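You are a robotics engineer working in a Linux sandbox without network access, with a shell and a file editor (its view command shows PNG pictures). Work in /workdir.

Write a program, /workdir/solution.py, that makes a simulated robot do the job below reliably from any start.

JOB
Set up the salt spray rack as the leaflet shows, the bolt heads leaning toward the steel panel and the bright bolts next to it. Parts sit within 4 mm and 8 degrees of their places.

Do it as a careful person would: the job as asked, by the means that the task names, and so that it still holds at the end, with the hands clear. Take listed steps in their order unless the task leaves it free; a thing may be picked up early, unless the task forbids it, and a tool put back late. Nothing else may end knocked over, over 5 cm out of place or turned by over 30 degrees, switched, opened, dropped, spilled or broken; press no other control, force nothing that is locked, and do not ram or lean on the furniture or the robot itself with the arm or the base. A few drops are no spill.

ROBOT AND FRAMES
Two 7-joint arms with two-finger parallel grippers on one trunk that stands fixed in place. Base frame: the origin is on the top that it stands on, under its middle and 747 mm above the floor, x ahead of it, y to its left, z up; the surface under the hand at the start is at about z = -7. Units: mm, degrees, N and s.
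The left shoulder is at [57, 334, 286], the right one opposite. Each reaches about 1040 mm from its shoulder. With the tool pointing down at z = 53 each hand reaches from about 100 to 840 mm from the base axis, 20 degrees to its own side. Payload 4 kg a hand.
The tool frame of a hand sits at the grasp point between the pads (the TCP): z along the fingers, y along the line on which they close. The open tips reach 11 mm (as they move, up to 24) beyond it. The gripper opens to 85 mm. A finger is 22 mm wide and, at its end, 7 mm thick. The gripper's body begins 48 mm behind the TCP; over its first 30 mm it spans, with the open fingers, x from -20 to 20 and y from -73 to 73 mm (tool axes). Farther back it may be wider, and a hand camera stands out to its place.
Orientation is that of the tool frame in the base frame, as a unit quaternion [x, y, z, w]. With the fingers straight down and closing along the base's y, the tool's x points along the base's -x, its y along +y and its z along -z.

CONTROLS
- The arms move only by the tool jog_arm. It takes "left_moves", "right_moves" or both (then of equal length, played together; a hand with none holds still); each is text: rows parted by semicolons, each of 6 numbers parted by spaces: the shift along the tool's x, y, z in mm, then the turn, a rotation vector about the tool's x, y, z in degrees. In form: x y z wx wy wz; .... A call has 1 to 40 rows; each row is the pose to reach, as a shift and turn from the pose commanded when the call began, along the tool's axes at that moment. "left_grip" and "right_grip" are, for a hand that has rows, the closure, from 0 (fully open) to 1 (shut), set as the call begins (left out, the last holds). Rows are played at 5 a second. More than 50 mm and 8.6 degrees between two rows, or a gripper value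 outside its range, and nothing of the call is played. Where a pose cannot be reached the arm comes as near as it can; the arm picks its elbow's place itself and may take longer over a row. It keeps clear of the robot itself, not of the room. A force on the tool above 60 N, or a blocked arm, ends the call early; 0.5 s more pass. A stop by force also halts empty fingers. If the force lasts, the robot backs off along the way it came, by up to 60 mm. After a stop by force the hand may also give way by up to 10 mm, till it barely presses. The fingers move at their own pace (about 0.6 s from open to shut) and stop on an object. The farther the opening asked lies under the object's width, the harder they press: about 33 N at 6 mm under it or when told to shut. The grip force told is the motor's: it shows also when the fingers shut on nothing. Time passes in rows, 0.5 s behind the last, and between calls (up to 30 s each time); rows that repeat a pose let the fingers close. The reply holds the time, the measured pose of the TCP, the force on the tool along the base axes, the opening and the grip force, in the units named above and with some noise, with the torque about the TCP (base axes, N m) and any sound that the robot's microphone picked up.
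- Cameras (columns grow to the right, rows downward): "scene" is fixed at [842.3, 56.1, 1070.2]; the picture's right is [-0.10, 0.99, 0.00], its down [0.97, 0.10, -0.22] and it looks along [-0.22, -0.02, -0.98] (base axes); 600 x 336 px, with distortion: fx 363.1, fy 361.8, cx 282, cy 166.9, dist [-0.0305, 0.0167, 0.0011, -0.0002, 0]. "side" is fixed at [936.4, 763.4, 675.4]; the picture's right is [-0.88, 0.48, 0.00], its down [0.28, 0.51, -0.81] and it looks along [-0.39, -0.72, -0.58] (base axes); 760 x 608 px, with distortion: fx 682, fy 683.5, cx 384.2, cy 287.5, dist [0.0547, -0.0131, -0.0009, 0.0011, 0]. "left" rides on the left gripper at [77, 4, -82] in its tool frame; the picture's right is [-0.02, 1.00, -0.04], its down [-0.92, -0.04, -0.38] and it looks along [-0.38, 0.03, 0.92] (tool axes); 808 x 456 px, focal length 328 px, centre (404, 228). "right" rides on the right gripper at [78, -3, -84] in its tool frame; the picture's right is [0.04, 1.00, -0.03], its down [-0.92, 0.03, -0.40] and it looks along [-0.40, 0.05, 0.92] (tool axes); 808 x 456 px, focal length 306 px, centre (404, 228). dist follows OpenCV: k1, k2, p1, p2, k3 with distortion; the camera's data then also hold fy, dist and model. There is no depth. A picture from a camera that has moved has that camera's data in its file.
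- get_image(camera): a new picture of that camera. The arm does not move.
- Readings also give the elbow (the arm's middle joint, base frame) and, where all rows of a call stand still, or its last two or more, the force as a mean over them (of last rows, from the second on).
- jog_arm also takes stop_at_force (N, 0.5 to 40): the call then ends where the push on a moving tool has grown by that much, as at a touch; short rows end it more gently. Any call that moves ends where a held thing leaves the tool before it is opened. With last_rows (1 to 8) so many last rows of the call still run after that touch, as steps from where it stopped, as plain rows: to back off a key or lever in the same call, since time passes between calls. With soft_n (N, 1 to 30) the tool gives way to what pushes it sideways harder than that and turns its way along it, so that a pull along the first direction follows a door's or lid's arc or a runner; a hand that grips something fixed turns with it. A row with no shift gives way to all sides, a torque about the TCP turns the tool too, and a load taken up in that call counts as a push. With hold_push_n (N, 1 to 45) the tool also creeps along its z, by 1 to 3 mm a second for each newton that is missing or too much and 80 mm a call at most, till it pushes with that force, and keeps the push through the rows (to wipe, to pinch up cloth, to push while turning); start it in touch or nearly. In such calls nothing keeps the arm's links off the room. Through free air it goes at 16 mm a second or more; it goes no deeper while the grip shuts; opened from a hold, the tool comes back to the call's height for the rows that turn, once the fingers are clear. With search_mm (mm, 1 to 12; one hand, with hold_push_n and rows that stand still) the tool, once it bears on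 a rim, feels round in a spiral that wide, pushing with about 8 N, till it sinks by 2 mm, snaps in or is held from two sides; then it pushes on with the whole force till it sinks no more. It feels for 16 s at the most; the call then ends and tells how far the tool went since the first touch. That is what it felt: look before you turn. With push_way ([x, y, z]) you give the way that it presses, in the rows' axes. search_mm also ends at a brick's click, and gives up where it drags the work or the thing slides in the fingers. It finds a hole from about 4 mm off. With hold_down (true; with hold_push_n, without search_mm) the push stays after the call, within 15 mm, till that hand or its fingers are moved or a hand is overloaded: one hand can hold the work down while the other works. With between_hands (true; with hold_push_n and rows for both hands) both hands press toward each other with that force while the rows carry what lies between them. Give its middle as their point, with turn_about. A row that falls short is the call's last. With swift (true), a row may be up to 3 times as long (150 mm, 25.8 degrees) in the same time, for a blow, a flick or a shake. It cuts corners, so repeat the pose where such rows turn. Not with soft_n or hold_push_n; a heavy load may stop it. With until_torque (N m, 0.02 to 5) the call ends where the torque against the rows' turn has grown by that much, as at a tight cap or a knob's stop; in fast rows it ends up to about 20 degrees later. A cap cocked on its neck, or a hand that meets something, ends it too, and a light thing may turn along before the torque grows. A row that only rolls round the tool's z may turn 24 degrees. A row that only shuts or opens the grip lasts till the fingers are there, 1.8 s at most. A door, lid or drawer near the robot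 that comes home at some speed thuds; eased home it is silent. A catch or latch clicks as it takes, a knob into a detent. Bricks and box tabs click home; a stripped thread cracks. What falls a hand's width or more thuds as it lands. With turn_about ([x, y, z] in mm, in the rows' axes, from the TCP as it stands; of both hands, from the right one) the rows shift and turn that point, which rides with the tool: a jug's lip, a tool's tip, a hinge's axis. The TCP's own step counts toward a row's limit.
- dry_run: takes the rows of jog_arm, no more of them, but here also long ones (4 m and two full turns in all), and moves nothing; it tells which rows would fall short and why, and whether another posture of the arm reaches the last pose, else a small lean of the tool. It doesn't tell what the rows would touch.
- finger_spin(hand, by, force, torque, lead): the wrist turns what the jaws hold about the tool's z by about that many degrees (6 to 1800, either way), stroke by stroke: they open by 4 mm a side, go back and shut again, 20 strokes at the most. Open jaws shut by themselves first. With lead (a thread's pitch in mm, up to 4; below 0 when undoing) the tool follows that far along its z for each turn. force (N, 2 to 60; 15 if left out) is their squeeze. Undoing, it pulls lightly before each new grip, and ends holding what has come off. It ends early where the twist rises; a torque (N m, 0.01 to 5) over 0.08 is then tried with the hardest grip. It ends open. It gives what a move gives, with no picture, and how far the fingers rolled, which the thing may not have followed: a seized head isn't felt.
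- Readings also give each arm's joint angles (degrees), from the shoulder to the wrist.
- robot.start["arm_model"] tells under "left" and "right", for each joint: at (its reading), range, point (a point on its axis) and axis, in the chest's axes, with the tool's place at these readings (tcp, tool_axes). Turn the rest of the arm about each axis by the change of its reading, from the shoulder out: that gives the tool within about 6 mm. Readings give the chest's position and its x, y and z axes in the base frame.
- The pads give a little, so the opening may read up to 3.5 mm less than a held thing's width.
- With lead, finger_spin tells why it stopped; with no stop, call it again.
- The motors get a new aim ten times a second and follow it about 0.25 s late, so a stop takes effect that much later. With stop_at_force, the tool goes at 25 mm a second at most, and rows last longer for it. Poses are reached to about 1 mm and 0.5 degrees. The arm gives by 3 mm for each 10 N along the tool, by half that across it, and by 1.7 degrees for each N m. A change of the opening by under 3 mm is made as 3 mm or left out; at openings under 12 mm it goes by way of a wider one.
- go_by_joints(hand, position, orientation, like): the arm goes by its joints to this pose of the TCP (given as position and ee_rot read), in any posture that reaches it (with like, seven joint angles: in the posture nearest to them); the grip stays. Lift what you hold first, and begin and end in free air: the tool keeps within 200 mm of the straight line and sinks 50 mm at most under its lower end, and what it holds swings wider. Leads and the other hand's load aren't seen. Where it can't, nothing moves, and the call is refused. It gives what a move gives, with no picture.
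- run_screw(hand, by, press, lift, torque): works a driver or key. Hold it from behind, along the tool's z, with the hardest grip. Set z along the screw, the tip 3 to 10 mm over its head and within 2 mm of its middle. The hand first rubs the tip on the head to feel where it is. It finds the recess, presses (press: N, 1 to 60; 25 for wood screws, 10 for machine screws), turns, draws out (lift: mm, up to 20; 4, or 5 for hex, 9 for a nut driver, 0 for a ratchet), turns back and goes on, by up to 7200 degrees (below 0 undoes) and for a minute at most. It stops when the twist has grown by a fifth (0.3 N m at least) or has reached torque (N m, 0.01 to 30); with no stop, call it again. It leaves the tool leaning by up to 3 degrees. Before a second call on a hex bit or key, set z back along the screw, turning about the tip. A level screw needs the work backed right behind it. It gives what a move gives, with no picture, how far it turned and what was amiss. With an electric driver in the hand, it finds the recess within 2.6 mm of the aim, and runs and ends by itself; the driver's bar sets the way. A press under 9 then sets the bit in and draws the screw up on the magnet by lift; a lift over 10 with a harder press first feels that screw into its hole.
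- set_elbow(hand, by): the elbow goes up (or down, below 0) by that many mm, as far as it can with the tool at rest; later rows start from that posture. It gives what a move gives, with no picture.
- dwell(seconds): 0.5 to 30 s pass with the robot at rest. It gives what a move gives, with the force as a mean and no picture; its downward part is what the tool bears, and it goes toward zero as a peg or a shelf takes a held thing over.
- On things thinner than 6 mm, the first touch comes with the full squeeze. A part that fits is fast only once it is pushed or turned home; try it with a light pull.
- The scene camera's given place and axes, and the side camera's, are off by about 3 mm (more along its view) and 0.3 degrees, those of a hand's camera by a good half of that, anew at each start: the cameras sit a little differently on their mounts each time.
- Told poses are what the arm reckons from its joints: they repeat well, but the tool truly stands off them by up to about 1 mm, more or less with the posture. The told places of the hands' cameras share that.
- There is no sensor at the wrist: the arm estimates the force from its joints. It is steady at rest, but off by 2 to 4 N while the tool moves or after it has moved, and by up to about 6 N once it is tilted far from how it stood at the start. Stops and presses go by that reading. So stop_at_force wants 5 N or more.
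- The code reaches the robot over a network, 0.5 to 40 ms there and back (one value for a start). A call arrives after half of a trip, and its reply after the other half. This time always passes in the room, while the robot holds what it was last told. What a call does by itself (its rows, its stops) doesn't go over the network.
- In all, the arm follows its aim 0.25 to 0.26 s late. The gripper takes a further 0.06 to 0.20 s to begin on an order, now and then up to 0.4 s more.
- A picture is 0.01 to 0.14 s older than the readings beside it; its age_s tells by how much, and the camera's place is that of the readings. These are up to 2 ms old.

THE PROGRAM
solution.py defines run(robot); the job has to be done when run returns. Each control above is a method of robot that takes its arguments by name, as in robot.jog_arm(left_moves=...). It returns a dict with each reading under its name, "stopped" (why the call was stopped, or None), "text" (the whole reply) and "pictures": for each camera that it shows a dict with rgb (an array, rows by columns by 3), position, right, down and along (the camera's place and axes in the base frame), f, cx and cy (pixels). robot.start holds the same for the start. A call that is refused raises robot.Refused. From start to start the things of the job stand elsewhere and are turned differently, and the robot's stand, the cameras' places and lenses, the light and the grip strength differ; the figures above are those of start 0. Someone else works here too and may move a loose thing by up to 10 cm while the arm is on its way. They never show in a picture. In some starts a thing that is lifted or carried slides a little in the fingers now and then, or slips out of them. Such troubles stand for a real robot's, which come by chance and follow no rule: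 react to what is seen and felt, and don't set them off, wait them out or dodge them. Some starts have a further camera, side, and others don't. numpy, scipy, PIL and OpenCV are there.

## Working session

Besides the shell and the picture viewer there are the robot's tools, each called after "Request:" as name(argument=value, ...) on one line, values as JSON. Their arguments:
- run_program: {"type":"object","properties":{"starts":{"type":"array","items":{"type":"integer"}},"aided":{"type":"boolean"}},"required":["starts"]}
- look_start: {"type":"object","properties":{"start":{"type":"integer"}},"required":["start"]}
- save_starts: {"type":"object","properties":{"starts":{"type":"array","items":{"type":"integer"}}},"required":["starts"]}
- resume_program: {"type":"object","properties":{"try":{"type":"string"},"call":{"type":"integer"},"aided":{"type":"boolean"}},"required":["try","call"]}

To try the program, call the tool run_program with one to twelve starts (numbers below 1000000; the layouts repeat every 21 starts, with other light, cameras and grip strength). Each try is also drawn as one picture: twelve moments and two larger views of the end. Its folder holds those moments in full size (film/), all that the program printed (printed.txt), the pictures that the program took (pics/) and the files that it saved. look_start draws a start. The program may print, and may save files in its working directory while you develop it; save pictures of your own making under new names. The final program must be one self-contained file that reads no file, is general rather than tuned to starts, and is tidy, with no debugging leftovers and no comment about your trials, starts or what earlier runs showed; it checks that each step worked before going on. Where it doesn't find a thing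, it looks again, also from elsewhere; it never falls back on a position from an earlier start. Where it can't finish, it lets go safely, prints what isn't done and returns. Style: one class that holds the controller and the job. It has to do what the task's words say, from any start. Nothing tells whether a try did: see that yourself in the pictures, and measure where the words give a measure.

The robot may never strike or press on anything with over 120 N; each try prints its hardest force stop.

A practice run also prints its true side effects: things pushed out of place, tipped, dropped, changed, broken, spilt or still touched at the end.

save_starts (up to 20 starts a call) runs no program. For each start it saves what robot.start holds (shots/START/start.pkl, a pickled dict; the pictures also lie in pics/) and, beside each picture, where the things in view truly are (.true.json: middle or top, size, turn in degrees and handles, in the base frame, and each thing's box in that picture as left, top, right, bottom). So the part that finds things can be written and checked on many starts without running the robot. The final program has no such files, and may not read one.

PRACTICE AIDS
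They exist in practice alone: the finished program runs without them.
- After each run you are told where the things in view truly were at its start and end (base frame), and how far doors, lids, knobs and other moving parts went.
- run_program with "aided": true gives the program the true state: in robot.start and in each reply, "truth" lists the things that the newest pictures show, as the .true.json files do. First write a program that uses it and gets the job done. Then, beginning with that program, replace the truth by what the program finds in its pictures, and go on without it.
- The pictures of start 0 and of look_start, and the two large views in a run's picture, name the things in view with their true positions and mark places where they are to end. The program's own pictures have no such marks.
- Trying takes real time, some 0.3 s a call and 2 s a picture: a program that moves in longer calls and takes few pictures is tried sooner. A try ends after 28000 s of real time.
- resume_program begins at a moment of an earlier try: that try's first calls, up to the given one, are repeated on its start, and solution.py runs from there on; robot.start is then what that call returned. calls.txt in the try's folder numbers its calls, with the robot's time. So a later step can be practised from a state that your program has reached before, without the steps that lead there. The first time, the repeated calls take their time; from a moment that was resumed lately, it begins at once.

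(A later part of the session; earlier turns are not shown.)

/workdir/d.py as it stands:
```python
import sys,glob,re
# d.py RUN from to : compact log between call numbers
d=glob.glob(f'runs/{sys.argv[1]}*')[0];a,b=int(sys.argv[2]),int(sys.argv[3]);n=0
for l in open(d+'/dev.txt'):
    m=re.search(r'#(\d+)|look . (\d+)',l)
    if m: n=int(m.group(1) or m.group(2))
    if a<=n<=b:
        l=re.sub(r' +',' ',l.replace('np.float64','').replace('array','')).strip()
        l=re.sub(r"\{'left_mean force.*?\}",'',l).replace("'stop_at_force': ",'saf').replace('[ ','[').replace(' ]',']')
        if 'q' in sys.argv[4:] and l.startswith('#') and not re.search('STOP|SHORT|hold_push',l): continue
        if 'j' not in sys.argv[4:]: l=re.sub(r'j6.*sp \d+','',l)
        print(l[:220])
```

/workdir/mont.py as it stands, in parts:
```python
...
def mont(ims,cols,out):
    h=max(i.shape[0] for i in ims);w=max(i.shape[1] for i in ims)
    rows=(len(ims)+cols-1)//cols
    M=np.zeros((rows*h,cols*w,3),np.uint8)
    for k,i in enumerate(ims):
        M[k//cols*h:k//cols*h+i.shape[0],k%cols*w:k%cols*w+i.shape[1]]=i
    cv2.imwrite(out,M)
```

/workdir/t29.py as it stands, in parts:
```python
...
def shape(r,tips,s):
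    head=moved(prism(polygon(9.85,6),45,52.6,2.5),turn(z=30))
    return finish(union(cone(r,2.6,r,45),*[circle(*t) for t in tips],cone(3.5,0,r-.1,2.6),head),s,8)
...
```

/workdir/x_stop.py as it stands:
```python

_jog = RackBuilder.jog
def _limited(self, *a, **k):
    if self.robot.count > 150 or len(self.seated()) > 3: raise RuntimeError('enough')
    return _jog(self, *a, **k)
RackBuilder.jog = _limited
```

Request:
run_program(starts=[213,210,212,220,222,223])

```text
start 213: the program ran to its end; ended at 580 s after 327 calls; force stops 0; side effects: none; picture: runs/030_start213/film.png
truly, at the start (base frame, mm): notched side plate middle [456.0, -118.0, 48.0], turned 92.0 degrees; sloping specimen bar middle [628.0, -16.0, 20.0], turned -85.0 degrees; bright specimen bolt middle [582.0, -256.0, 29.0], turned -7.0 degrees; bright specimen bolt middle [607.0, 403.0, 29.0], turned 11.0 degrees; bright specimen bolt middle [569.0, -159.0, 29.0], turned -175.0 degrees; fog measuring tube middle [534.0, -173.0, 51.0], turned 78.0 degrees; fog funnel middle [415.0, -241.0, 54.0], turned -90.0 degrees; notched side plate middle [444.0, 292.0, 48.0], turned 92.0 degrees; sloping specimen bar middle [598.0, 208.0, 18.0], turned -79.0 degrees; black specimen bolt middle [585.0, 356.0, 32.0], turned -67.0 degrees; black specimen bolt middle [667.0, 388.0, 21.0], turned -129.0 degrees; black specimen bolt middle [602.0, -214.0, 32.0], turned 123.0 degrees; fog measuring tube middle [375.0, 464.0, 51.0], turned 168.0 degrees; fog funnel middle [441.0, 523.0, 47.0], turned -170.0 degrees; steel reference panel middle [541.0, 285.0, 46.0], turned 92.0 degrees; salt spray rack leaflet middle [198.0, 45.0, 129.0], turned 103.0 degrees
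truly, at the end (base frame, mm): notched side plate middle [458.0, 5.0, 49.0], turned 92.0 degrees; sloping specimen bar middle [483.0, 87.0, 83.0], turned 92.0 degrees; bright specimen bolt middle [482.0, 41.0, 72.0], turned 34.0 degrees; bright specimen bolt middle [479.0, 133.0, 72.0], turned 91.0 degrees; bright specimen bolt middle [480.0, 87.0, 72.0], turned 91.0 degrees; fog measuring tube middle [459.0, -35.0, 55.0], turned -116.0 degrees; fog funnel middle [458.0, -35.0, 138.0], turned -91.0 degrees; notched side plate middle [452.0, 168.0, 49.0], turned 92.0 degrees; sloping specimen bar middle [427.0, 86.0, 83.0], turned 92.0 degrees; black specimen bolt middle [422.0, 132.0, 72.0], turned 33.0 degrees; black specimen bolt middle [425.0, 40.0, 72.0], turned -30.0 degrees; black specimen bolt middle [424.0, 86.0, 72.0], turned 149.0 degrees; fog measuring tube middle [451.0, 208.0, 55.0], turned 69.0 degrees; fog funnel middle [451.0, 208.0, 138.0], turned 128.0 degrees; steel reference panel middle [529.0, 89.0, 63.0], turned 92.0 degrees; orange cloth middle [274.0, 651.0, 13.0], its own corners [[182.0, 568.0, 16.0], [225.0, 660.0, -1.0], [365.0, 686.0, -3.0], [245.0, 609.0, 38.0]], 23% lying open

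start 210: the program ran to its end; ended at 1247 s after 617 calls; force stops 0; side effects: none; picture: runs/030_start210/film.png
truly, at the start (base frame, mm): notched side plate middle [463.0, -125.0, 45.0], turned 88.0 degrees; sloping specimen bar middle [612.0, -42.0, 17.0], turned -88.0 degrees; bright specimen bolt middle [598.0, -266.0, 28.0], turned 88.0 degrees; bright specimen bolt middle [679.0, 357.0, 25.0], turned 25.0 degrees; bright specimen bolt middle [616.0, 330.0, 28.0], turned 157.0 degrees; fog measuring tube middle [555.0, -146.0, 47.0], turned -85.0 degrees; fog funnel middle [406.0, -262.0, 50.0], turned 164.0 degrees; notched side plate middle [475.0, 276.0, 45.0], turned 88.0 degrees; sloping specimen bar middle [630.0, 178.0, 17.0], turned 88.0 degrees; black specimen bolt middle [601.0, -188.0, 28.0], turned -80.0 degrees; black specimen bolt middle [580.0, -239.0, 25.0], turned -98.0 degrees; black specimen bolt middle [578.0, 439.0, 25.0], turned 133.0 degrees; fog measuring tube middle [474.0, 326.0, 47.0], turned -116.0 degrees; fog funnel middle [363.0, 392.0, 21.0], turned 118.0 degrees; steel reference panel middle [569.0, 263.0, 42.0], turned 88.0 degrees; salt spray rack leaflet middle [224.0, 78.0, 126.0], turned 82.0 degrees
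truly, at the end (base frame, mm): notched side plate middle [471.0, -4.0, 46.0], turned 88.0 degrees; sloping specimen bar middle [445.0, 76.0, 78.0], turned 88.0 degrees; bright specimen bolt middle [496.0, 29.0, 68.0], turned 145.0 degrees; bright specimen bolt middle [497.0, 73.0, 68.0], turned 86.0 degrees; bright specimen bolt middle [499.0, 118.0, 68.0], turned 147.0 degrees; fog measuring tube middle [470.0, -43.0, 51.0], turned -76.0 degrees; fog funnel middle [470.0, -43.0, 132.0], turned -173.0 degrees; notched side plate middle [475.0, 154.0, 46.0], turned 88.0 degrees; sloping specimen bar middle [500.0, 73.0, 78.0], turned 88.0 degrees; black specimen bolt middle [443.0, 121.0, 68.0], turned -92.0 degrees; black specimen bolt middle [441.0, 32.0, 68.0], turned 92.0 degrees; black specimen bolt middle [442.0, 77.0, 68.0], turned -149.0 degrees; fog measuring tube middle [477.0, 193.0, 51.0], turned 74.0 degrees; fog funnel middle [478.0, 193.0, 132.0], turned 178.0 degrees; steel reference panel middle [546.0, 73.0, 59.0], turned 88.0 degrees; orange cloth middle [324.0, 649.0, 11.0], its own corners [[228.0, 572.0, 14.0], [277.0, 661.0, -3.0], [417.0, 678.0, -6.0], [294.0, 609.0, 35.0]], 23% lying open

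start 212: the program ran to its end; ended at 592 s after 339 calls; force stops 0; side effects: none; picture: runs/030_start212/film.png
truly, at the start (base frame, mm): notched side plate middle [574.0, -191.0, 51.0], turned 142.0 degrees; sloping specimen bar middle [600.0, -8.0, 23.0], turned 142.0 degrees; bright specimen bolt middle [246.0, 304.0, 32.0], turned 93.0 degrees; bright specimen bolt middle [739.0, -142.0, 34.0], turned -29.0 degrees; bright specimen bolt middle [699.0, -140.0, 32.0], turned -127.0 degrees; fog measuring tube middle [642.0, -135.0, 54.0], turned -26.0 degrees; fog funnel middle [615.0, -395.0, 27.0], turned -7.0 degrees; notched side plate middle [259.0, 59.0, 51.0], turned 142.0 degrees; sloping specimen bar middle [429.0, 117.0, 23.0], turned -42.0 degrees; black specimen bolt middle [300.0, 206.0, 34.0], turned 142.0 degrees; black specimen bolt middle [770.0, -138.0, 32.0], turned -93.0 degrees; black specimen bolt middle [178.0, 305.0, 24.0], turned -141.0 degrees; fog measuring tube middle [183.0, 228.0, 54.0], turned 94.0 degrees; fog funnel middle [112.0, 125.0, 57.0], turned 50.0 degrees; steel reference panel middle [325.0, 127.0, 48.0], turned 142.0 degrees; salt spray rack leaflet middle [263.0, -268.0, 132.0], turned 137.0 degrees
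truly, at the end (base frame, mm): notched side plate middle [482.0, -112.0, 52.0], turned 142.0 degrees; sloping specimen bar middle [437.0, -41.0, 85.0], turned 142.0 degrees; bright specimen bolt middle [471.0, -71.0, 74.0], turned 142.0 degrees; bright specimen bolt middle [435.0, -44.0, 74.0], turned -44.0 degrees; bright specimen bolt middle [400.0, -16.0, 74.0], turned -39.0 degrees; fog measuring tube middle [513.0, -136.0, 58.0], turned -24.0 degrees; fog funnel middle [513.0, -137.0, 139.0], turned -73.0 degrees; notched side plate middle [357.0, -13.0, 52.0], turned 142.0 degrees; sloping specimen bar middle [402.0, -85.0, 85.0], turned 142.0 degrees; black specimen bolt middle [365.0, -59.0, 74.0], turned -162.0 degrees; black specimen bolt middle [400.0, -87.0, 74.0], turned -40.0 degrees; black specimen bolt middle [436.0, -115.0, 74.0], turned 17.0 degrees; fog measuring tube middle [327.0, 11.0, 58.0], turned 78.0 degrees; fog funnel middle [327.0, 11.0, 139.0], turned -33.0 degrees; steel reference panel middle [465.0, -5.0, 65.0], turned 142.0 degrees; salt spray rack leaflet middle [263.0, -268.0, 132.0], turned 137.0 degrees

start 220: the program ran to its end; ended at 829 s after 443 calls; force stops 0; side effects: none; picture: runs/030_start220/film.png
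truly, at the start (base frame, mm): notched side plate middle [434.0, -133.0, 51.0], turned 93.0 degrees; sloping specimen bar middle [655.0, -9.0, 9.0], turned 93.0 degrees; bright specimen bolt middle [519.0, 317.0, 31.0], turned -53.0 degrees; bright specimen bolt middle [507.0, 416.0, 31.0], turned 168.0 degrees; bright specimen bolt middle [600.0, -171.0, 31.0], turned 101.0 degrees; fog measuring tube middle [540.0, -143.0, 54.0], turned -117.0 degrees; fog funnel middle [420.0, -286.0, 57.0], turned -28.0 degrees; notched side plate middle [415.0, 276.0, 51.0], turned 93.0 degrees; sloping specimen bar middle [581.0, 188.0, 22.0], turned 93.0 degrees; black specimen bolt middle [582.0, -226.0, 34.0], turned -31.0 degrees; black specimen bolt middle [606.0, 409.0, 31.0], turned 110.0 degrees; black specimen bolt middle [566.0, -317.0, 31.0], turned 130.0 degrees; fog measuring tube middle [273.0, 379.0, 13.0], turned -88.0 degrees; fog funnel middle [421.0, 455.0, 57.0], turned -14.0 degrees; steel reference panel middle [511.0, 271.0, 48.0], turned 93.0 degrees; spray rack base middle [447.0, 72.0, 26.0], turned 93.0 degrees
truly, at the end (base frame, mm): notched side plate middle [433.0, -9.0, 52.0], turned 93.0 degrees; sloping specimen bar middle [457.0, 72.0, 85.0], turned 93.0 degrees; bright specimen bolt middle [452.0, 118.0, 74.0], turned -88.0 degrees; bright specimen bolt middle [456.0, 27.0, 74.0], turned -144.0 degrees; bright specimen bolt middle [454.0, 72.0, 74.0], turned 93.0 degrees; fog measuring tube middle [423.0, 193.0, 57.0], turned 62.0 degrees; fog funnel middle [435.0, -48.0, 140.0], turned -14.0 degrees; notched side plate middle [425.0, 152.0, 52.0], turned 93.0 degrees; sloping specimen bar middle [400.0, 69.0, 85.0], turned 93.0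 degrees; black specimen bolt middle [397.0, 69.0, 74.0], turned 34.0 degrees; black specimen bolt middle [395.0, 115.0, 74.0], turned 152.0 degrees; black specimen bolt middle [399.0, 23.0, 74.0], turned -146.0 degrees; fog measuring tube middle [435.0, -49.0, 57.0], turned -91.0 degrees; fog funnel middle [423.0, 192.0, 140.0], turned -62.0 degrees; steel reference panel middle [504.0, 75.0, 65.0], turned 93.0 degrees; orange cloth middle [238.0, 632.0, 16.0], its own corners [[147.0, 548.0, 19.0], [189.0, 640.0, 2.0], [328.0, 668.0, -1.0], [210.0, 590.0, 40.0]], 23% lying open

start 222: the program ran to its end; ended at 629 s after 364 calls; force stops 0; side effects: none; picture: runs/030_start222/film.png
truly, at the start (base frame, mm): notched side plate middle [544.0, -260.0, 43.0], turned 130.0 degrees; sloping specimen bar middle [649.0, -26.0, 0.0], turned 130.0 degrees; bright specimen bolt middle [700.0, -260.0, 23.0], turned 128.0 degrees; bright specimen bolt middle [328.0, 206.0, 26.0], turned -14.0 degrees; bright specimen bolt middle [714.0, -185.0, 23.0], turned -121.0 degrees; fog measuring tube middle [616.0, -177.0, 45.0], turned 137.0 degrees; fog funnel middle [656.0, -326.0, 48.0], turned -24.0 degrees; notched side plate middle [286.0, 42.0, 43.0], turned 130.0 degrees; sloping specimen bar middle [465.0, 74.0, 15.0], turned 130.0 degrees; black specimen bolt middle [354.0, 176.0, 26.0], turned 1.0 degrees; black specimen bolt middle [756.0, -324.0, 23.0], turned 125.0 degrees; black specimen bolt middle [253.0, 246.0, 23.0], turned 84.0 degrees; fog measuring tube middle [160.0, 288.0, 38.0], turned 159.0 degrees; fog funnel middle [160.0, 144.0, 48.0], turned -104.0 degrees; steel reference panel middle [363.0, 96.0, 40.0], turned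 130.0 degrees; salt spray kit board middle [467.0, -64.0, 7.0], turned 130.0 degrees
truly, at the end (base frame, mm): notched side plate middle [469.0, -166.0, 44.0], turned 130.0 degrees; sloping specimen bar middle [439.0, -88.0, 76.0], turned 130.0 degrees; bright specimen bolt middle [465.0, -124.0, 65.0], turned 131.0 degrees; bright specimen bolt middle [408.0, -57.0, 65.0], turned 8.0 degrees; bright specimen bolt middle [437.0, -90.0, 65.0], turned -50.0 degrees; fog measuring tube middle [342.0, -16.0, 49.0], turned 161.0 degrees; fog funnel middle [495.0, -195.0, 129.0], turned -8.0 degrees; notched side plate middle [367.0, -46.0, 44.0], turned 130.0 degrees; sloping specimen bar middle [397.0, -124.0, 76.0], turned 130.0 degrees; black specimen bolt middle [366.0, -92.0, 65.0], turned 72.0 degrees; black specimen bolt middle [423.0, -160.0, 65.0], turned -171.0 degrees; black specimen bolt middle [394.0, -126.0, 65.0], turned 131.0 degrees; fog measuring tube middle [495.0, -195.0, 49.0], turned 150.0 degrees; fog funnel middle [342.0, -16.0, 129.0], turned 162.0 degrees; steel reference panel middle [473.0, -59.0, 57.0], turned 130.0 degrees; salt spray rack leaflet middle [254.0, -270.0, 124.0], turned 130.0 degrees

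start 223: the program ran to its end; ended at 1645 s after 655 calls; force stops 0; side effects: spray cup1 on the floor; picture: runs/030_start223/film.png
truly, at the start (base frame, mm): notched side plate middle [605.0, -217.0, 44.0], turned 135.0 degrees; sloping specimen bar middle [656.0, -15.0, 12.0], turned -58.0 degrees; bright specimen bolt middle [783.0, -236.0, 24.0], turned -19.0 degrees; bright specimen bolt middle [329.0, 223.0, 24.0], turned 158.0 degrees; bright specimen bolt middle [373.0, 277.0, 24.0], turned -87.0 degrees; fog measuring tube middle [700.0, -204.0, 47.0], turned 145.0 degrees; fog funnel middle [654.0, -387.0, 42.0], turned 112.0 degrees; notched side plate middle [316.0, 74.0, 44.0], turned 135.0 degrees; sloping specimen bar middle [489.0, 113.0, 16.0], turned 134.0 degrees; black specimen bolt middle [778.0, -187.0, 27.0], turned -7.0 degrees; black specimen bolt middle [790.0, -135.0, 24.0], turned 75.0 degrees; black specimen bolt middle [397.0, 283.0, 24.0], turned 134.0 degrees; fog measuring tube middle [256.0, 370.0, 6.0], turned 46.0 degrees; fog funnel middle [132.0, 90.0, 20.0], turned -5.0 degrees; steel reference panel middle [391.0, 135.0, 41.0], turned 135.0 degrees; salt spray rack leaflet middle [292.0, -244.0, 124.0], turned 128.0 degrees
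truly, at the end (base frame, mm): notched side plate middle [522.0, -125.0, 45.0], turned 135.0 degrees; sloping specimen bar middle [484.0, -48.0, 79.0], turned 135.0 degrees; bright specimen bolt middle [514.0, -83.0, 68.0], turned 10.0 degrees; bright specimen bolt middle [449.0, -18.0, 68.0], turned 135.0 degrees; bright specimen bolt middle [482.0, -50.0, 68.0], turned 13.0 degrees; fog measuring tube middle [378.0, 18.0, 51.0], turned 144.0 degrees; fog funnel middle [654.0, -387.0, 42.0], turned 112.0 degrees; notched side plate middle [406.0, -11.0, 45.0], turned 135.0 degrees; sloping specimen bar middle [444.0, -88.0, 79.0], turned 135.0 degrees; black specimen bolt middle [474.0, -123.0, 68.0], turned 12.0 degrees; black specimen bolt middle [442.0, -91.0, 68.0], turned 136.0 degrees; black specimen bolt middle [410.0, -58.0, 68.0], turned -170.0 degrees; fog measuring tube middle [417.0, 1030.0, -734.0], turned 141.0 degrees; fog funnel middle [132.0, 90.0, 20.0], turned -5.0 degrees; steel reference panel middle [516.0, -15.0, 59.0], turned 135.0 degrees; salt spray rack leaflet middle [292.0, -244.0, 124.0], turned 128.0 degrees
Not in the rack: tube, funnel, funnel
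```

View /workdir/runs/030_start223/film.png

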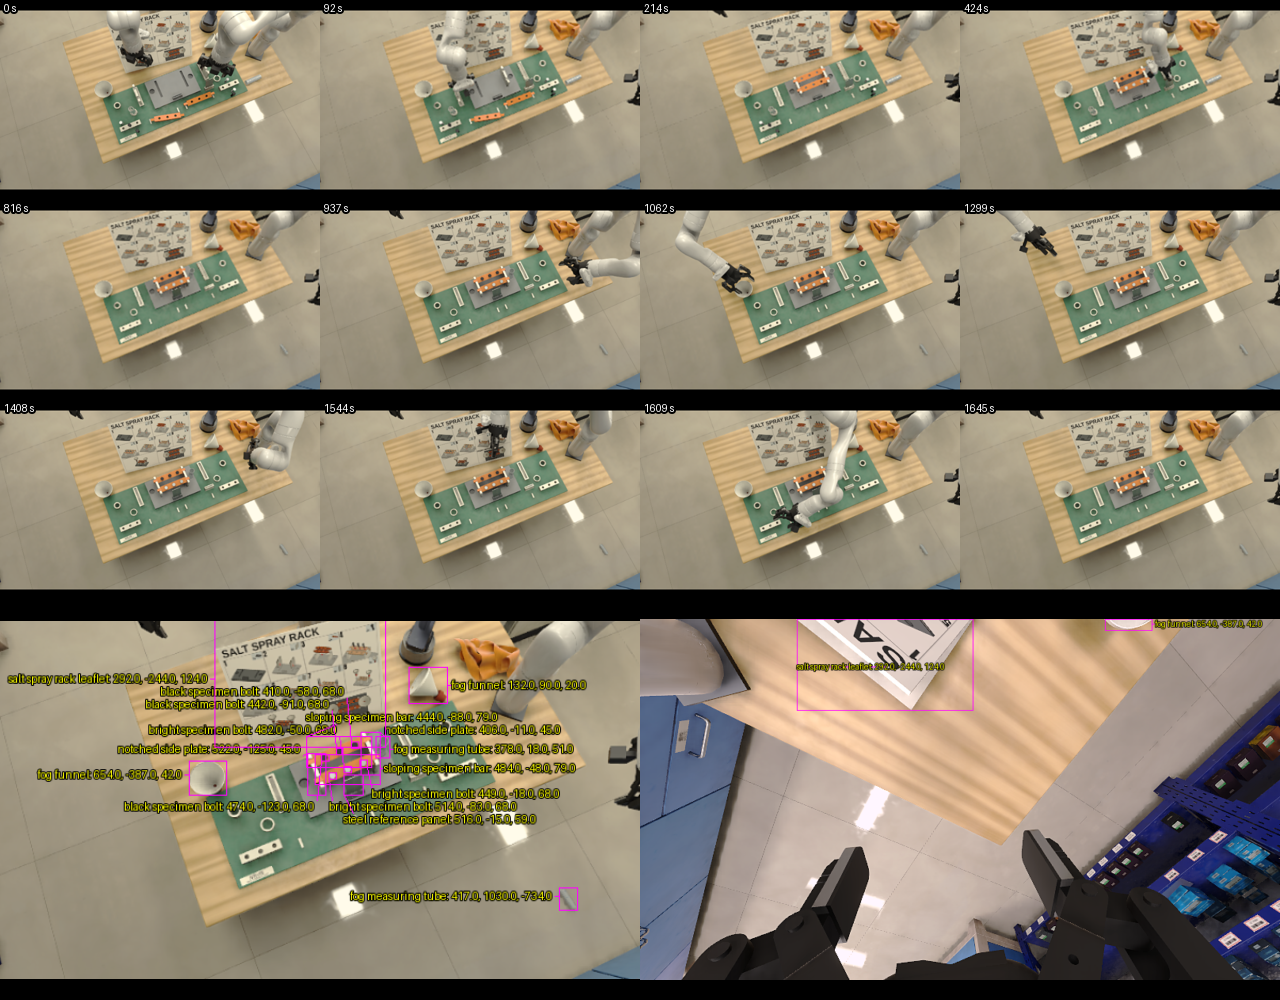

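```bash
cd /workdir && head -5 runs/030_start223/calls.txt | cut -c1-300; grep -n "grip" runs/030_start223/calls.txt | wc -l; ls runs/030_start223/pics | wc -l; ls runs/030_start223/pics | head -14; df -h . | tail -1
```

```text
1 3.0 s set_elbow
2 6.8 s jog_arm
3 8.9 s jog_arm
4 8.9 s get_image
5 11.8 s jog_arm
0
474
000_left.json
000_left.png
000_right.json
000_right.png
000_scene.json
000_scene.png
000_side.json
000_side.png
005_left.json
005_left.png
008_left.json
008_left.png
010_left.json
010_left.png
/dev/vda        252G   12G   71G  14% /
```

```bash
cd /workdir && awk '$2>440 && $2<640 {printf "%s:%s:%s ", $1, int($2), substr($4,1,1)}' runs/030_start223/calls.txt; echo; ls runs/030_start223/pics/*.png | xargs -n1 basename | sed 's/.png//' | awk -F_ '$1>300 && $1<480' | tr '\n' ' '; cat mont.py; cat runs/030_start223/pics/005_left.json | tr -d ' \n' | cut -c1-400
```

```text
243:442:j 244:442:g 245:442:g 246:444:j 247:445:j 248:445:g 249:445:g 250:451:j 251:452:j 252:457:j 253:462:j 254:462:g 255:465:s 256:471:j 257:475:j 258:480:j 259:480:g 260:489:s 261:494:j 262:499:j 263:499:g 264:500:j 265:500:g 266:501:j 267:503:j 268:505:j 269:507:j 270:512:j 271:513:j 272:513:g 273:514:j 274:514:g 275:516:j 276:518:j 277:518:g 278:520:j 279:521:j 280:521:g 281:553:s 282:558:j 283:561:j 284:561:g 285:563:j 286:563:g 287:563:j 288:565:j 289:567:j 290:569:j 291:572:j 292:575:j 293:575:g 294:581:j 295:583:j 296:586:j 297:586:g 298:586:g 299:586:g 300:592:j 301:596:j 302:596:g 303:599:j 304:599:g 305:608:j 306:610:j 307:610:g 308:614:j 309:614:g 310:614:g 311:614:g 312:622:j 313:629:j 314:631:j 315:632:j 316:633:j 
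301_right 304_right 311_right 313_right 316_right 319_right 324_right 326_right 333_right 338_left 339_scene 340_side 343_right 345_right 348_left 350_left 351_scene 352_side 409_right 413_left 414_scene 415_side 418_left 420_left 422_left 425_left 427_left 429_left 430_scene 431_side 433_left 435_left 436_scene 437_side 440_right 443_left 444_scene 445_side 448_left 450_left 452_left 454_left 455_scene 456_side 458_left 460_left 461_scene 462_side 464_left 466_left 467_scene 468_side 472_left 475_left 476_scene 477_side import sys,cv2,numpy as np
def mont(ims,cols,out):
    h=max(i.shape[0] for i in ims);w=max(i.shape[1] for i in ims)
    rows=(len(ims)+cols-1)//cols
    M=np.zeros((rows*h,cols*w,3),np.uint8)
    for k,i in enumerate(ims):
        M[k//cols*h:k//cols*h+i.shape[0],k%cols*w:k%cols*w+i.shape[1]]=i
    cv2.imwrite(out,M)
{"position":[420.9,-2.7,314.8],"right":[-0.4834,0.872,0.0767],"down":[0.8251,0.4246,0.373],"along":[0.2926,0.2437,-0.9247],"f":305.8,"cx":404.0,"cy":228.0,"age_s":0.087}
```

```bash
cd /workdir && cat > pm.py <<'E'
# pm.py RUN scale cols n n n...: montage of a run's pictures
import sys,glob,cv2
from mont import mont
ims=[]
for n in sys.argv[4:]:
    f=glob.glob(f'runs/{sys.argv[1]}/pics/{int(n):03d}_*.png')[0];im=cv2.imread(f);k=float(sys.argv[2])*min(808/im.shape[1],456/im.shape[0])
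    im=cv2.resize(im,None,fx=k,fy=k,interpolation=cv2.INTER_AREA);cv2.putText(im,f.split('/')[-1][:-4],(4,16),0,.55,(0,255,255),2);ims.append(im)
mont(ims,int(sys.argv[3]),'v/a.png')
E
python3 pm.py 030_start223 0.5 4 311 316 319 324 326 333 338 339 343 345 348 350 409 413 418 420 422 425 427 430;  awk '$1>316 && $1<450 {printf "%s:%s:%s ", $1, int($2), substr($4,1,2)}' runs/030_start223/calls.txt
```

```text
317:643:go 318:650:jo 319:653:jo 320:654:jo 321:655:jo 322:665:go 323:672:jo 324:674:jo 325:676:jo 326:677:jo 327:678:jo 328:688:go 329:695:jo 330:696:jo 331:698:jo 332:700:jo 333:700:jo 334:711:go 335:718:jo 336:719:jo 337:727:jo 338:728:jo 339:729:jo 340:739:go 341:747:jo 342:748:jo 343:750:jo 344:752:jo 345:752:jo 346:762:go 347:770:jo 348:771:jo 349:773:jo 350:775:jo 351:775:jo 352:786:go 353:793:jo 354:794:jo 355:796:jo 356:798:jo 357:798:jo 358:809:go 359:816:jo 360:817:jo 361:823:jo 362:825:jo 363:825:ge 364:827:se 365:831:jo 366:836:jo 367:836:ge 368:836:ge 369:836:ge 370:845:jo 371:846:jo 372:846:ge 373:849:jo 374:850:ge 375:854:jo 376:854:ge 377:860:jo 378:862:jo 379:862:ge 380:865:jo 381:865:ge 382:869:jo 383:869:ge 384:869:ge 385:869:ge 386:875:jo 387:875:ge 388:878:jo 389:878:ge 390:878:ge 391:878:ge 392:886:jo 393:890:jo 394:890:ge 395:894:jo 396:899:jo 397:899:ge 398:899:ge 399:899:ge 400:908:jo 401:909:jo 402:909:ge 403:912:jo 404:912:ge 405:922:jo 406:922:ge 407:925:jo 408:925:ge 409:925:ge 410:925:ge 411:933:jo 412:933:ge 413:936:jo 414:936:ge 415:936:ge 416:936:ge 417:945:jo 418:945:ge 419:948:jo 420:948:ge 421:949:ge 422:949:ge 423:956:se 424:961:jo 425:963:jo 426:963:ge 427:968:jo 428:972:jo 429:972:ge 430:972:ge 431:972:ge 432:984:jo 433:986:jo 434:990:jo 435:990:ge 436:993:jo 437:993:ge 438:1003:se 439:1007:jo 440:1011:jo 441:1011:ge 442:1014:jo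 443:1014:ge 444:1015:ge 445:1015:ge 446:1024:jo 447:1024:ge 448:1028:jo 449:1028:ge 
```

View /workdir/v/a.png

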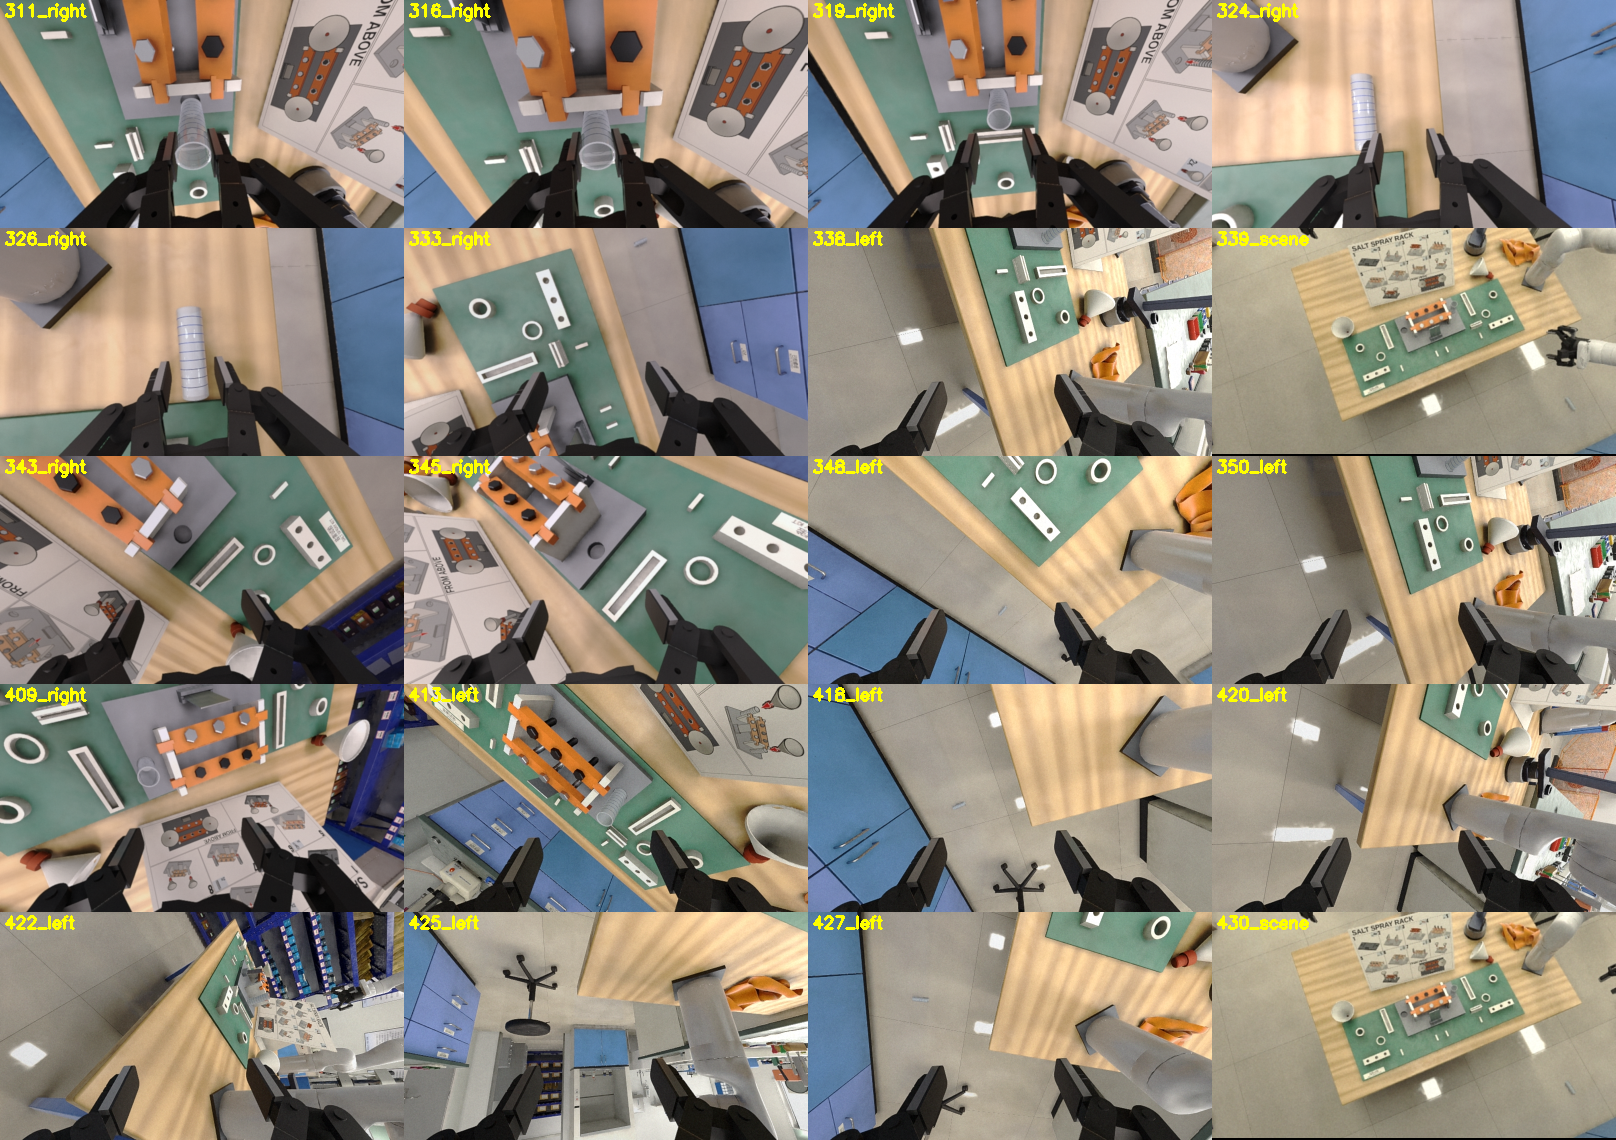

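```bash
cd /workdir && sed 's/> 150 or len(self.seated()) > 3/> 366/' x_stop.py > x_stop2.py && python3 build.py x_stop2.py; sed -n '/^def sweep/,$p' src/g_arm.py | head -40; sed -n 1,62p src/g_arm.py
```

```text
2042 lines
def sweep(hand, start, goal, roll):
    """Poses along a move that swings round the shoulder and turns the wrist, now at roll, the way that it can go."""
    (lean0, yaw0), (lean1, yaw1) = lean_and_yaw(start), lean_and_yaw(goal)
    ends = [complex(*(pose[:2, 3] - shoulder(hand)[:2])) for pose in (start, goal)]
    bearing = np.angle(ends[1] / ends[0])
    wanted = np.degrees(bearing) - SIDE[hand] * (posture(hand, goal).roll - roll)
    spin = yaw1 - yaw0 + 360 * np.round((wanted - yaw1 + yaw0) / 360)
    rise, stretch = goal[2, 3] - start[2, 3], abs(ends[1]) - abs(ends[0])
    way = length([bearing * max(abs(ends[0]), abs(ends[1])), stretch, rise])
    count = int(max(way / ROW_SHIFT, (abs(spin) + length(lean1 - lean0)) / ROW_TURN)) + 1
    path = []
    for t in np.arange(1, count + 1) / count:
        spot = (abs(ends[0]) + t * stretch) * np.exp(1j * (np.angle(ends[0]) + t * bearing))
        position = np.r_[shoulder(hand)[:2] + (spot.real, spot.imag), start[2, 3] + t * rise]
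        path.append(tool_pose(position, lean0 + t * (lean1 - lean0), yaw0 + t * spin))
    return path


def room(hand, tools, width, bodies, limit):
    """The least clearance, up to a limit, that the gripper and the forearm have at any of the poses."""
    shape = gripper(round(width))
    points = np.vstack([apply(tool, shape.skin) for tool in tools])
    gaps = distances(points, bodies, limit + 20) - np.tile(shape.margin, len(tools))
    arms = [posture(hand, tool) for tool in tools]
    forearm = np.vstack([np.linspace(arm.wrist, arm.elbow, 8) for arm in arms])
    return min(gaps.min(), distances(forearm, bodies, limit + 75).min() - 75, limit)


def clears(hand, tools, bodies, gap):
    """Whether the open hand keeps a gap to bodies at all the poses."""
    return room(hand, tools, FULL_WIDTH, bodies, gap) >= gap


def effort(hand, tool):
    """The arm's strain at a grasp and on the way there and away."""
    if tool[2, 2] > -0.2 or strain(hand, tool) == np.inf:
        return np.inf
    return max(strain(hand, pose) for pose in (tool, tool @ shift(z=-LOOK_CLOSE), shift(z=35) @ tool))




# ---------------------------------------------------------------- the arms' reach and paths

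UPPER_ARM, FOREARM, WRIST_TO_TCP = 421.0, 314.5, 309.5
ROW_SHIFT, ROW_TURN = 42.0, 8.0
LOOK_BACK, LOOK_CLOSE = 70.0, 30.0
PARKED_JOINTS = [-30.0, 9.0, 0.0, 93.0, 0.0, 79.0, 110.0]


def shoulder(hand):
    return np.array([57.0, 334.0 * SIDE[hand], 286.0])


def parking(hand):
    return tool_pose([380, 520 * SIDE[hand], 330], np.zeros(3), 100 * SIDE[hand])


def posture(hand, tool):
    """The arm with its elbow up: the span from shoulder to wrist, and the wrist's bend and roll."""
    wrist = tool[:3, 3] - WRIST_TO_TCP * tool[:3, 2]
    span, way = length(wrist - shoulder(hand)), unit(wrist - shoulder(hand))
    along = np.clip((UPPER_ARM ** 2 - FOREARM ** 2 + span ** 2) / (2 * span), 0, UPPER_ARM - 0.1)
    elbow = shoulder(hand) + along * way + np.sqrt(UPPER_ARM ** 2 - along ** 2) * unit(Z - way * way[2])
    x, y, z = unit(wrist - elbow) @ tool[:3, :3]
    return Record(span=span, bend=np.degrees(np.arccos(z)), roll=SIDE[hand] * np.degrees(np.arctan2(-y, x)),
                  elbow=elbow, wrist=wrist)


def arm_body(hand, tool):
    """The upper arm and the forearm as a body in the base frame."""
    arm = posture(hand, tool)
    limbs = [moved(cone(55, -30, 55, length(limb) + 30), shift(*arm.elbow) @ turn(*swing(Z, limb)))
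             for limb in (shoulder(hand) - arm.elbow, arm.wrist - arm.elbow)]
    return finish(union(*limbs)), np.eye(4)


def joint_loads(hand, tool):
    """How near the elbow, the wrist's bend and its roll are to their ends: zero if far, one if there."""
    arm = posture(hand, tool)
    return np.maximum([max((arm.span - 660) / 68, (360 - arm.span) / 95),
                       max((arm.bend - 96) / 17, (40 - arm.bend) / 22), (abs(arm.roll) - 110) / 48], 0)


def strain(hand, tool):
    loads = joint_loads(hand, tool)
    return np.sum(loads ** 2) if loads.max() <= 1 else np.inf


def eased(hand, tool, limit=0.85):
    """The pose with its lean changed as little as the arm needs to reach it."""
    outward = (tool[:3, 3] - shoulder(hand)) * (1, 1, 0)
    relief = swing(tool[:3, 2], unit(outward) * np.clip((length(outward) - 480) / 300, -0.4, 1.2) - Z)
    poses = [placed(turn(*share * relief) @ tool, tool[:3, 3]) for share in np.linspace(0, 1, 16)]
    return min(poses, key=lambda pose: max(*joint_loads(hand, pose)[:2], limit))


def line(start, goal, pace=ROW_SHIFT):
    """Poses along a straight move."""
    step = to_step(inverse(start) @ goal)
    count = int(max(length(step[:3]) / pace, length(step[3:]) / ROW_TURN)) + 1
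    return [start @ to_pose(step * k / count) for k in range(1, count + 1)]
```

Request:
run_program(starts=[223], aided=true)

```text
start 223: the program ran to its end; ended at 752 s after 367 calls; force stops 0; side effects: none; picture: runs/031_start223/film.png
truly, at the start (base frame, mm): notched side plate middle [605.0, -217.0, 44.0], turned 135.0 degrees; sloping specimen bar middle [656.0, -15.0, 12.0], turned -58.0 degrees; bright specimen bolt middle [783.0, -236.0, 24.0], turned -19.0 degrees; bright specimen bolt middle [329.0, 223.0, 24.0], turned 158.0 degrees; bright specimen bolt middle [373.0, 277.0, 24.0], turned -87.0 degrees; fog measuring tube middle [700.0, -204.0, 47.0], turned 145.0 degrees; fog funnel middle [654.0, -387.0, 42.0], turned 112.0 degrees; notched side plate middle [316.0, 74.0, 44.0], turned 135.0 degrees; sloping specimen bar middle [489.0, 113.0, 16.0], turned 134.0 degrees; black specimen bolt middle [778.0, -187.0, 27.0], turned -7.0 degrees; black specimen bolt middle [790.0, -135.0, 24.0], turned 75.0 degrees; black specimen bolt middle [397.0, 283.0, 24.0], turned 134.0 degrees; fog measuring tube middle [256.0, 370.0, 6.0], turned 46.0 degrees; fog funnel middle [132.0, 90.0, 20.0], turned -5.0 degrees; steel reference panel middle [391.0, 135.0, 41.0], turned 135.0 degrees; salt spray rack leaflet middle [292.0, -244.0, 124.0], turned 128.0 degrees
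truly, at the end (base frame, mm): notched side plate middle [521.0, -126.0, 45.0], turned 135.0 degrees; sloping specimen bar middle [484.0, -48.0, 79.0], turned 135.0 degrees; bright specimen bolt middle [514.0, -82.0, 68.0], turned 11.0 degrees; bright specimen bolt middle [449.0, -17.0, 68.0], turned -166.0 degrees; bright specimen bolt middle [482.0, -50.0, 68.0], turned 11.0 degrees; fog measuring tube middle [379.0, 18.0, 51.0], turned -171.0 degrees; fog funnel middle [654.0, -387.0, 42.0], turned 112.0 degrees; notched side plate middle [407.0, -10.0, 45.0], turned 135.0 degrees; sloping specimen bar middle [444.0, -88.0, 79.0], turned 135.0 degrees; black specimen bolt middle [441.0, -90.0, 68.0], turned 13.0 degrees; black specimen bolt middle [474.0, -123.0, 68.0], turned 78.0 degrees; black specimen bolt middle [409.0, -58.0, 68.0], turned -167.0 degrees; fog measuring tube middle [550.0, -154.0, 51.0], turned -118.0 degrees; fog funnel middle [379.0, 17.0, 134.0], turned -8.0 degrees; steel reference panel middle [517.0, -15.0, 59.0], turned 135.0 degrees; salt spray rack leaflet middle [292.0, -244.0, 124.0], turned 128.0 degrees
  ~~~~~~~~~^^^^^^^^^^^^^^^^^^^^^^^^^^^^^^^^^^^^^^^^^^^^
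  File "solution.py", line 1103, in play
    return all(self.jog(hand, path[first:first + 20], **options) for first in range(0, len(path), 20))
  File "solution.py", line 1103, in <genexpr>
    return all(self.jog(hand, path[first:first + 20], **options) for first in range(0, len(path), 20))
               ~~~~~~~~^^^^^^^^^^^^^^^^^^^^^^^^^^^^^^^^^^^^^^^^^
  File "solution.py", line 2040, in _limited
    if self.robot.count > 366: raise RuntimeError('enough')
                               ^^^^^^^^^^^^^^^^^^^^^^^^^^^^
RuntimeError: enough
```

```bash
cd /workdir && grep -n "^==\|LOST\|STOPOVER\|SLID\|REPOSE.*None\|SHORT" runs/031_start223/dev.txt | sed 's/array//; s/  */ /g' | cut -c1-140 | tail -22; tail -1 runs/031_start223/dev.txt
```

```text
54:== plate 1 24 ('right', 'costs', ([0., 0., 0.]), 'short', 0, 'lean', [0, 0])
84:== plate -1 43 ('right', 'costs', ([0., 0., 0.]), 'short', 0, 'lean', [0, 0])
113:== bar -1 61 ('left', 'costs', ([0.16, 0.18, 0. ]), 'short', 0, 'lean', [9, 10])
146:== bar 1 80 ('right', 'costs', ([0.4, 0.3, 0. ]), 'short', 0, 'lean', [8, 20])
184:== black bolt 1 102 ('left', 'costs', ([0. , 0.88, 0.72]), 'short', 1, 'lean', [1, 20])
218:== black bolt 0 123 ('right', 'costs', ([0.11, 0. , 0.85]), 'short', 4, 'lean', [18, 5])
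251:== black bolt -1 143 ('right', 'costs', ([0.11, 0.27, 0.85]), 'short', 4, 'lean', [15, 5])
280:== bright bolt 1 161 ('right', 'costs', ([0. , 0. , 0.72]), 'short', 1, 'lean', [0, 20])
311:== bright bolt 0 179 ('left', 'costs', ([0.11, 0. , 0.85]), 'short', 4, 'lean', [15, 35])
345:== bright bolt -1 199 ('right', 'costs', ([0.11, 0. , 0.85]), 'short', 4, 'lean', [15, 5])
376:== panel 0 219 ('right', 'costs', ([0.11, 0.46, 0.78]), 'short', 1, 'lean', [23, 25])
396: grip [ 4.11 -0.23 5.94 -0.01 -1.7 -0.21] 0.752 [37. 79.] SLID
450:== tube 1 255 ('right', 'costs', ([0. , 0.04, 0. ]), 'short', 0, 'lean', [0, 0])
495: #284 r n2 d [ 0. -0. -0.] miss [ 1.4 -0.5 12.7 -0.2 -0.4 -1.7] F [-2.4, 0.3, 7.4] w 28.3 j6 53/45 j7 -59/-90 sw -27 sp 491 {'hold_push_
499: grip [ 0.4 0.01 -2.06 -0.25 0.03 0. ] 0.723 [59. 37.] SLID
507: STOPOVER tube [ 129. -158. 14. 42. 101. 101.] False
508:== tube -1 290 ('right', 'costs', ([3.09, 0.16, 0.11]), 'short', 0, 'lean', [30, 30])
540:== tube -1 312 ('left', 'costs', ([0.84, 0.73, 0.45]), 'short', 0, 'lean', [60, 30])
576:== funnel 1 334 ('left', 'costs', ([3.69, 1.31, 0.53]), 'short', 0, 'lean', [21, 70])
598: grip [-0.07 0.18 -0.09 -0.06 -1.02 0.66] 0.506 [74.] SLID
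603: grip [ 0.01 0.11 0.12 0.11 -1.14 -1.16] 0.628 [ 69. 361.] SLID
625:== funnel -1 363 ('right', 'costs', ([0., 0., 0.]), 'short', 0, 'lean', [30, 31])
calls 367 real 1093.831 in robot 880.214
```

```bash
cd /workdir && sed -n '281,294p' runs/030_start223/calls.txt | tr '\n' ';'; echo; sed -n '291,305p' runs/031_start223/calls.txt | tr '\n' ';'; echo; python3 d.py 031_start223 291 304 | cut -c1-130; for n in 324_right 326_right 333_right 338_left 348_left 350_left 409_right; do tr -d ' \n' < runs/030_start223/pics/$n.json | cut -c1-130; done; python3 pm.py 030_start223 1 2 324 326 333 338
```

```text
281 553.4 s set_elbow;282 558.6 s jog_arm;283 561.6 s jog_arm;284 561.7 s get_image;285 563.0 s jog_arm;286 563.1 s get_image;287 563.8 s jog_arm;288 565.6 s jog_arm;289 567.1 s jog_arm;290 569.4 s jog_arm;291 572.9 s jog_arm;292 575.7 s jog_arm;293 575.8 s get_image;294 581.1 s jog_arm;
291 612.2 s jog_arm;292 613.7 s set_elbow;293 619.1 s jog_arm;294 622.0 s jog_arm;295 622.0 s get_image;296 623.4 s jog_arm;297 623.4 s get_image;298 624.2 s jog_arm;299 626.1 s jog_arm;300 627.5 s jog_arm;301 629.8 s jog_arm;302 635.3 s jog_arm;303 636.8 s jog_arm;304 636.8 s get_image;305 638.4 s jog_arm;
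#291 l n13 d [-138.2 15.4 -343.] miss [0.1 0.6 -0.3 0.1 -0.3 -0.1] F [0.0, 1.0, 1.8] w 85.3  
REPOSE right 24.945 [0.81 0.3 2.13 -0.08 0.2 0.89] [64.9, 32.6, 27.4, 95.5, -17.6, 56.3, -76.2] 5.22
#293 r n20 d [-187.3 -166. -5.9] miss [-0.4 0.2 0.8 0.1 -0. -0.1] F [1.2, -3.5, 0.3] w 40.3 
#294 r n12 d [82.7 -27.5 107.6] miss [0.5 -0.2 -0.7 -0.1 0.2 -0.1] F [0.3, -2.3, 1.0] w 40.3 
look r 295 [0.9 -0.2 0.7] [52] [68.]
follow tube [0.05 -1.15 -0.05 -0. -0.01 0.02] 0.756 [65] [81.] 1
#296 r n4 d [0.2 -50.7 39.9] miss [-0.7 -0.2 0.4 0.1 -0.3 0.] F [0.9, -2.1, 0.6] w 40.3 
look r 297 [1. -1. 1.] [19] [26.]
follow tube [0.04 0.16 -0.17 -0.02 -0.02 -0.01] 0.702 [64 68] [81. 102.] 1
#298 r n1 d [0.3 -0.6 5.3] miss [-0.1 -0.3 -0.4 0. -0.2 0.] F [0.7, -2.0, 1.3] w 40.3 
#299 r n7 d [0. 0.1 25.1] miss [-0.2 0.6 0.1 -0. -0.3 -0.] F [1.0, -2.9, 1.0] w 40.3  {saf10.0}
#300 r n3 d [-0. 0. -0.] miss [-0.4 0.6 0.1 -0.2 0.2 -0.1] F [0.5, -2.4, 1.0] w 28.1  
gripped 28.605 28.1
#301 r n9 d [14. 0. -24.2] miss [-0.3 0.4 -0.8 -0.1 0.2 -0.1] F [-0.8, -2.5, -0.2] w 28.1 
#302 r n20 d [-446.8 -19.8 -380.2] miss [0.9 -0.9 -0.9 -0.1 0.3 0.1] F [0.5, -1.2, -0.7] w 28.1 
#303 r n5 d [-40.4 0.1 70.4] miss [-0.2 -0. -0.3 -0.1 0.1 0.1] F [-0.1, -2.0, -0.5] w 28.1 
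look r 304 [0.5 -0.3 0.4] [162] [212.]
grip [0.87 0.21 0.62 -0.1 -0.38 0.14] 0.846 [73.]
{"position":[306.4,398.2,197.1],"right":[0.755,0.6534,0.0546],"down":[0.6556,-0.7519,-0.0681],"along":[-0.0034,0.0872,-0.9962],"f"
{"position":[255.7,375.3,162.9],"right":[0.7497,0.6595,0.0547],"down":[0.6618,-0.7466,-0.0672],"along":[-0.0035,0.0866,-0.9962],"f
{"position":[424.3,233.0,335.9],"right":[0.8912,0.4307,0.1428],"down":[0.4155,-0.901,0.125],"along":[0.1825,-0.0521,-0.9818],"f":2
{"position":[504.0,410.2,293.4],"right":[-0.7659,-0.3742,0.5228],"down":[-0.4666,0.8829,-0.0515],"along":[-0.4423,-0.2834,-0.851],
{"position":[424.8,231.5,337.0],"right":[-0.9973,0.0163,0.0717],"down":[0.0419,0.9279,0.3704],"along":[-0.0606,0.3724,-0.9261],"f"
{"position":[504.7,410.8,293.9],"right":[-0.765,-0.3734,0.5248],"down":[-0.4658,0.8835,-0.0503],"along":[-0.4449,-0.2829,-0.8498],
{"position":[425.1,46.9,299.4],"right":[0.4671,-0.8002,0.3761],"down":[-0.8646,-0.3245,0.3835],"along":[-0.1848,-0.5043,-0.8435],"
```

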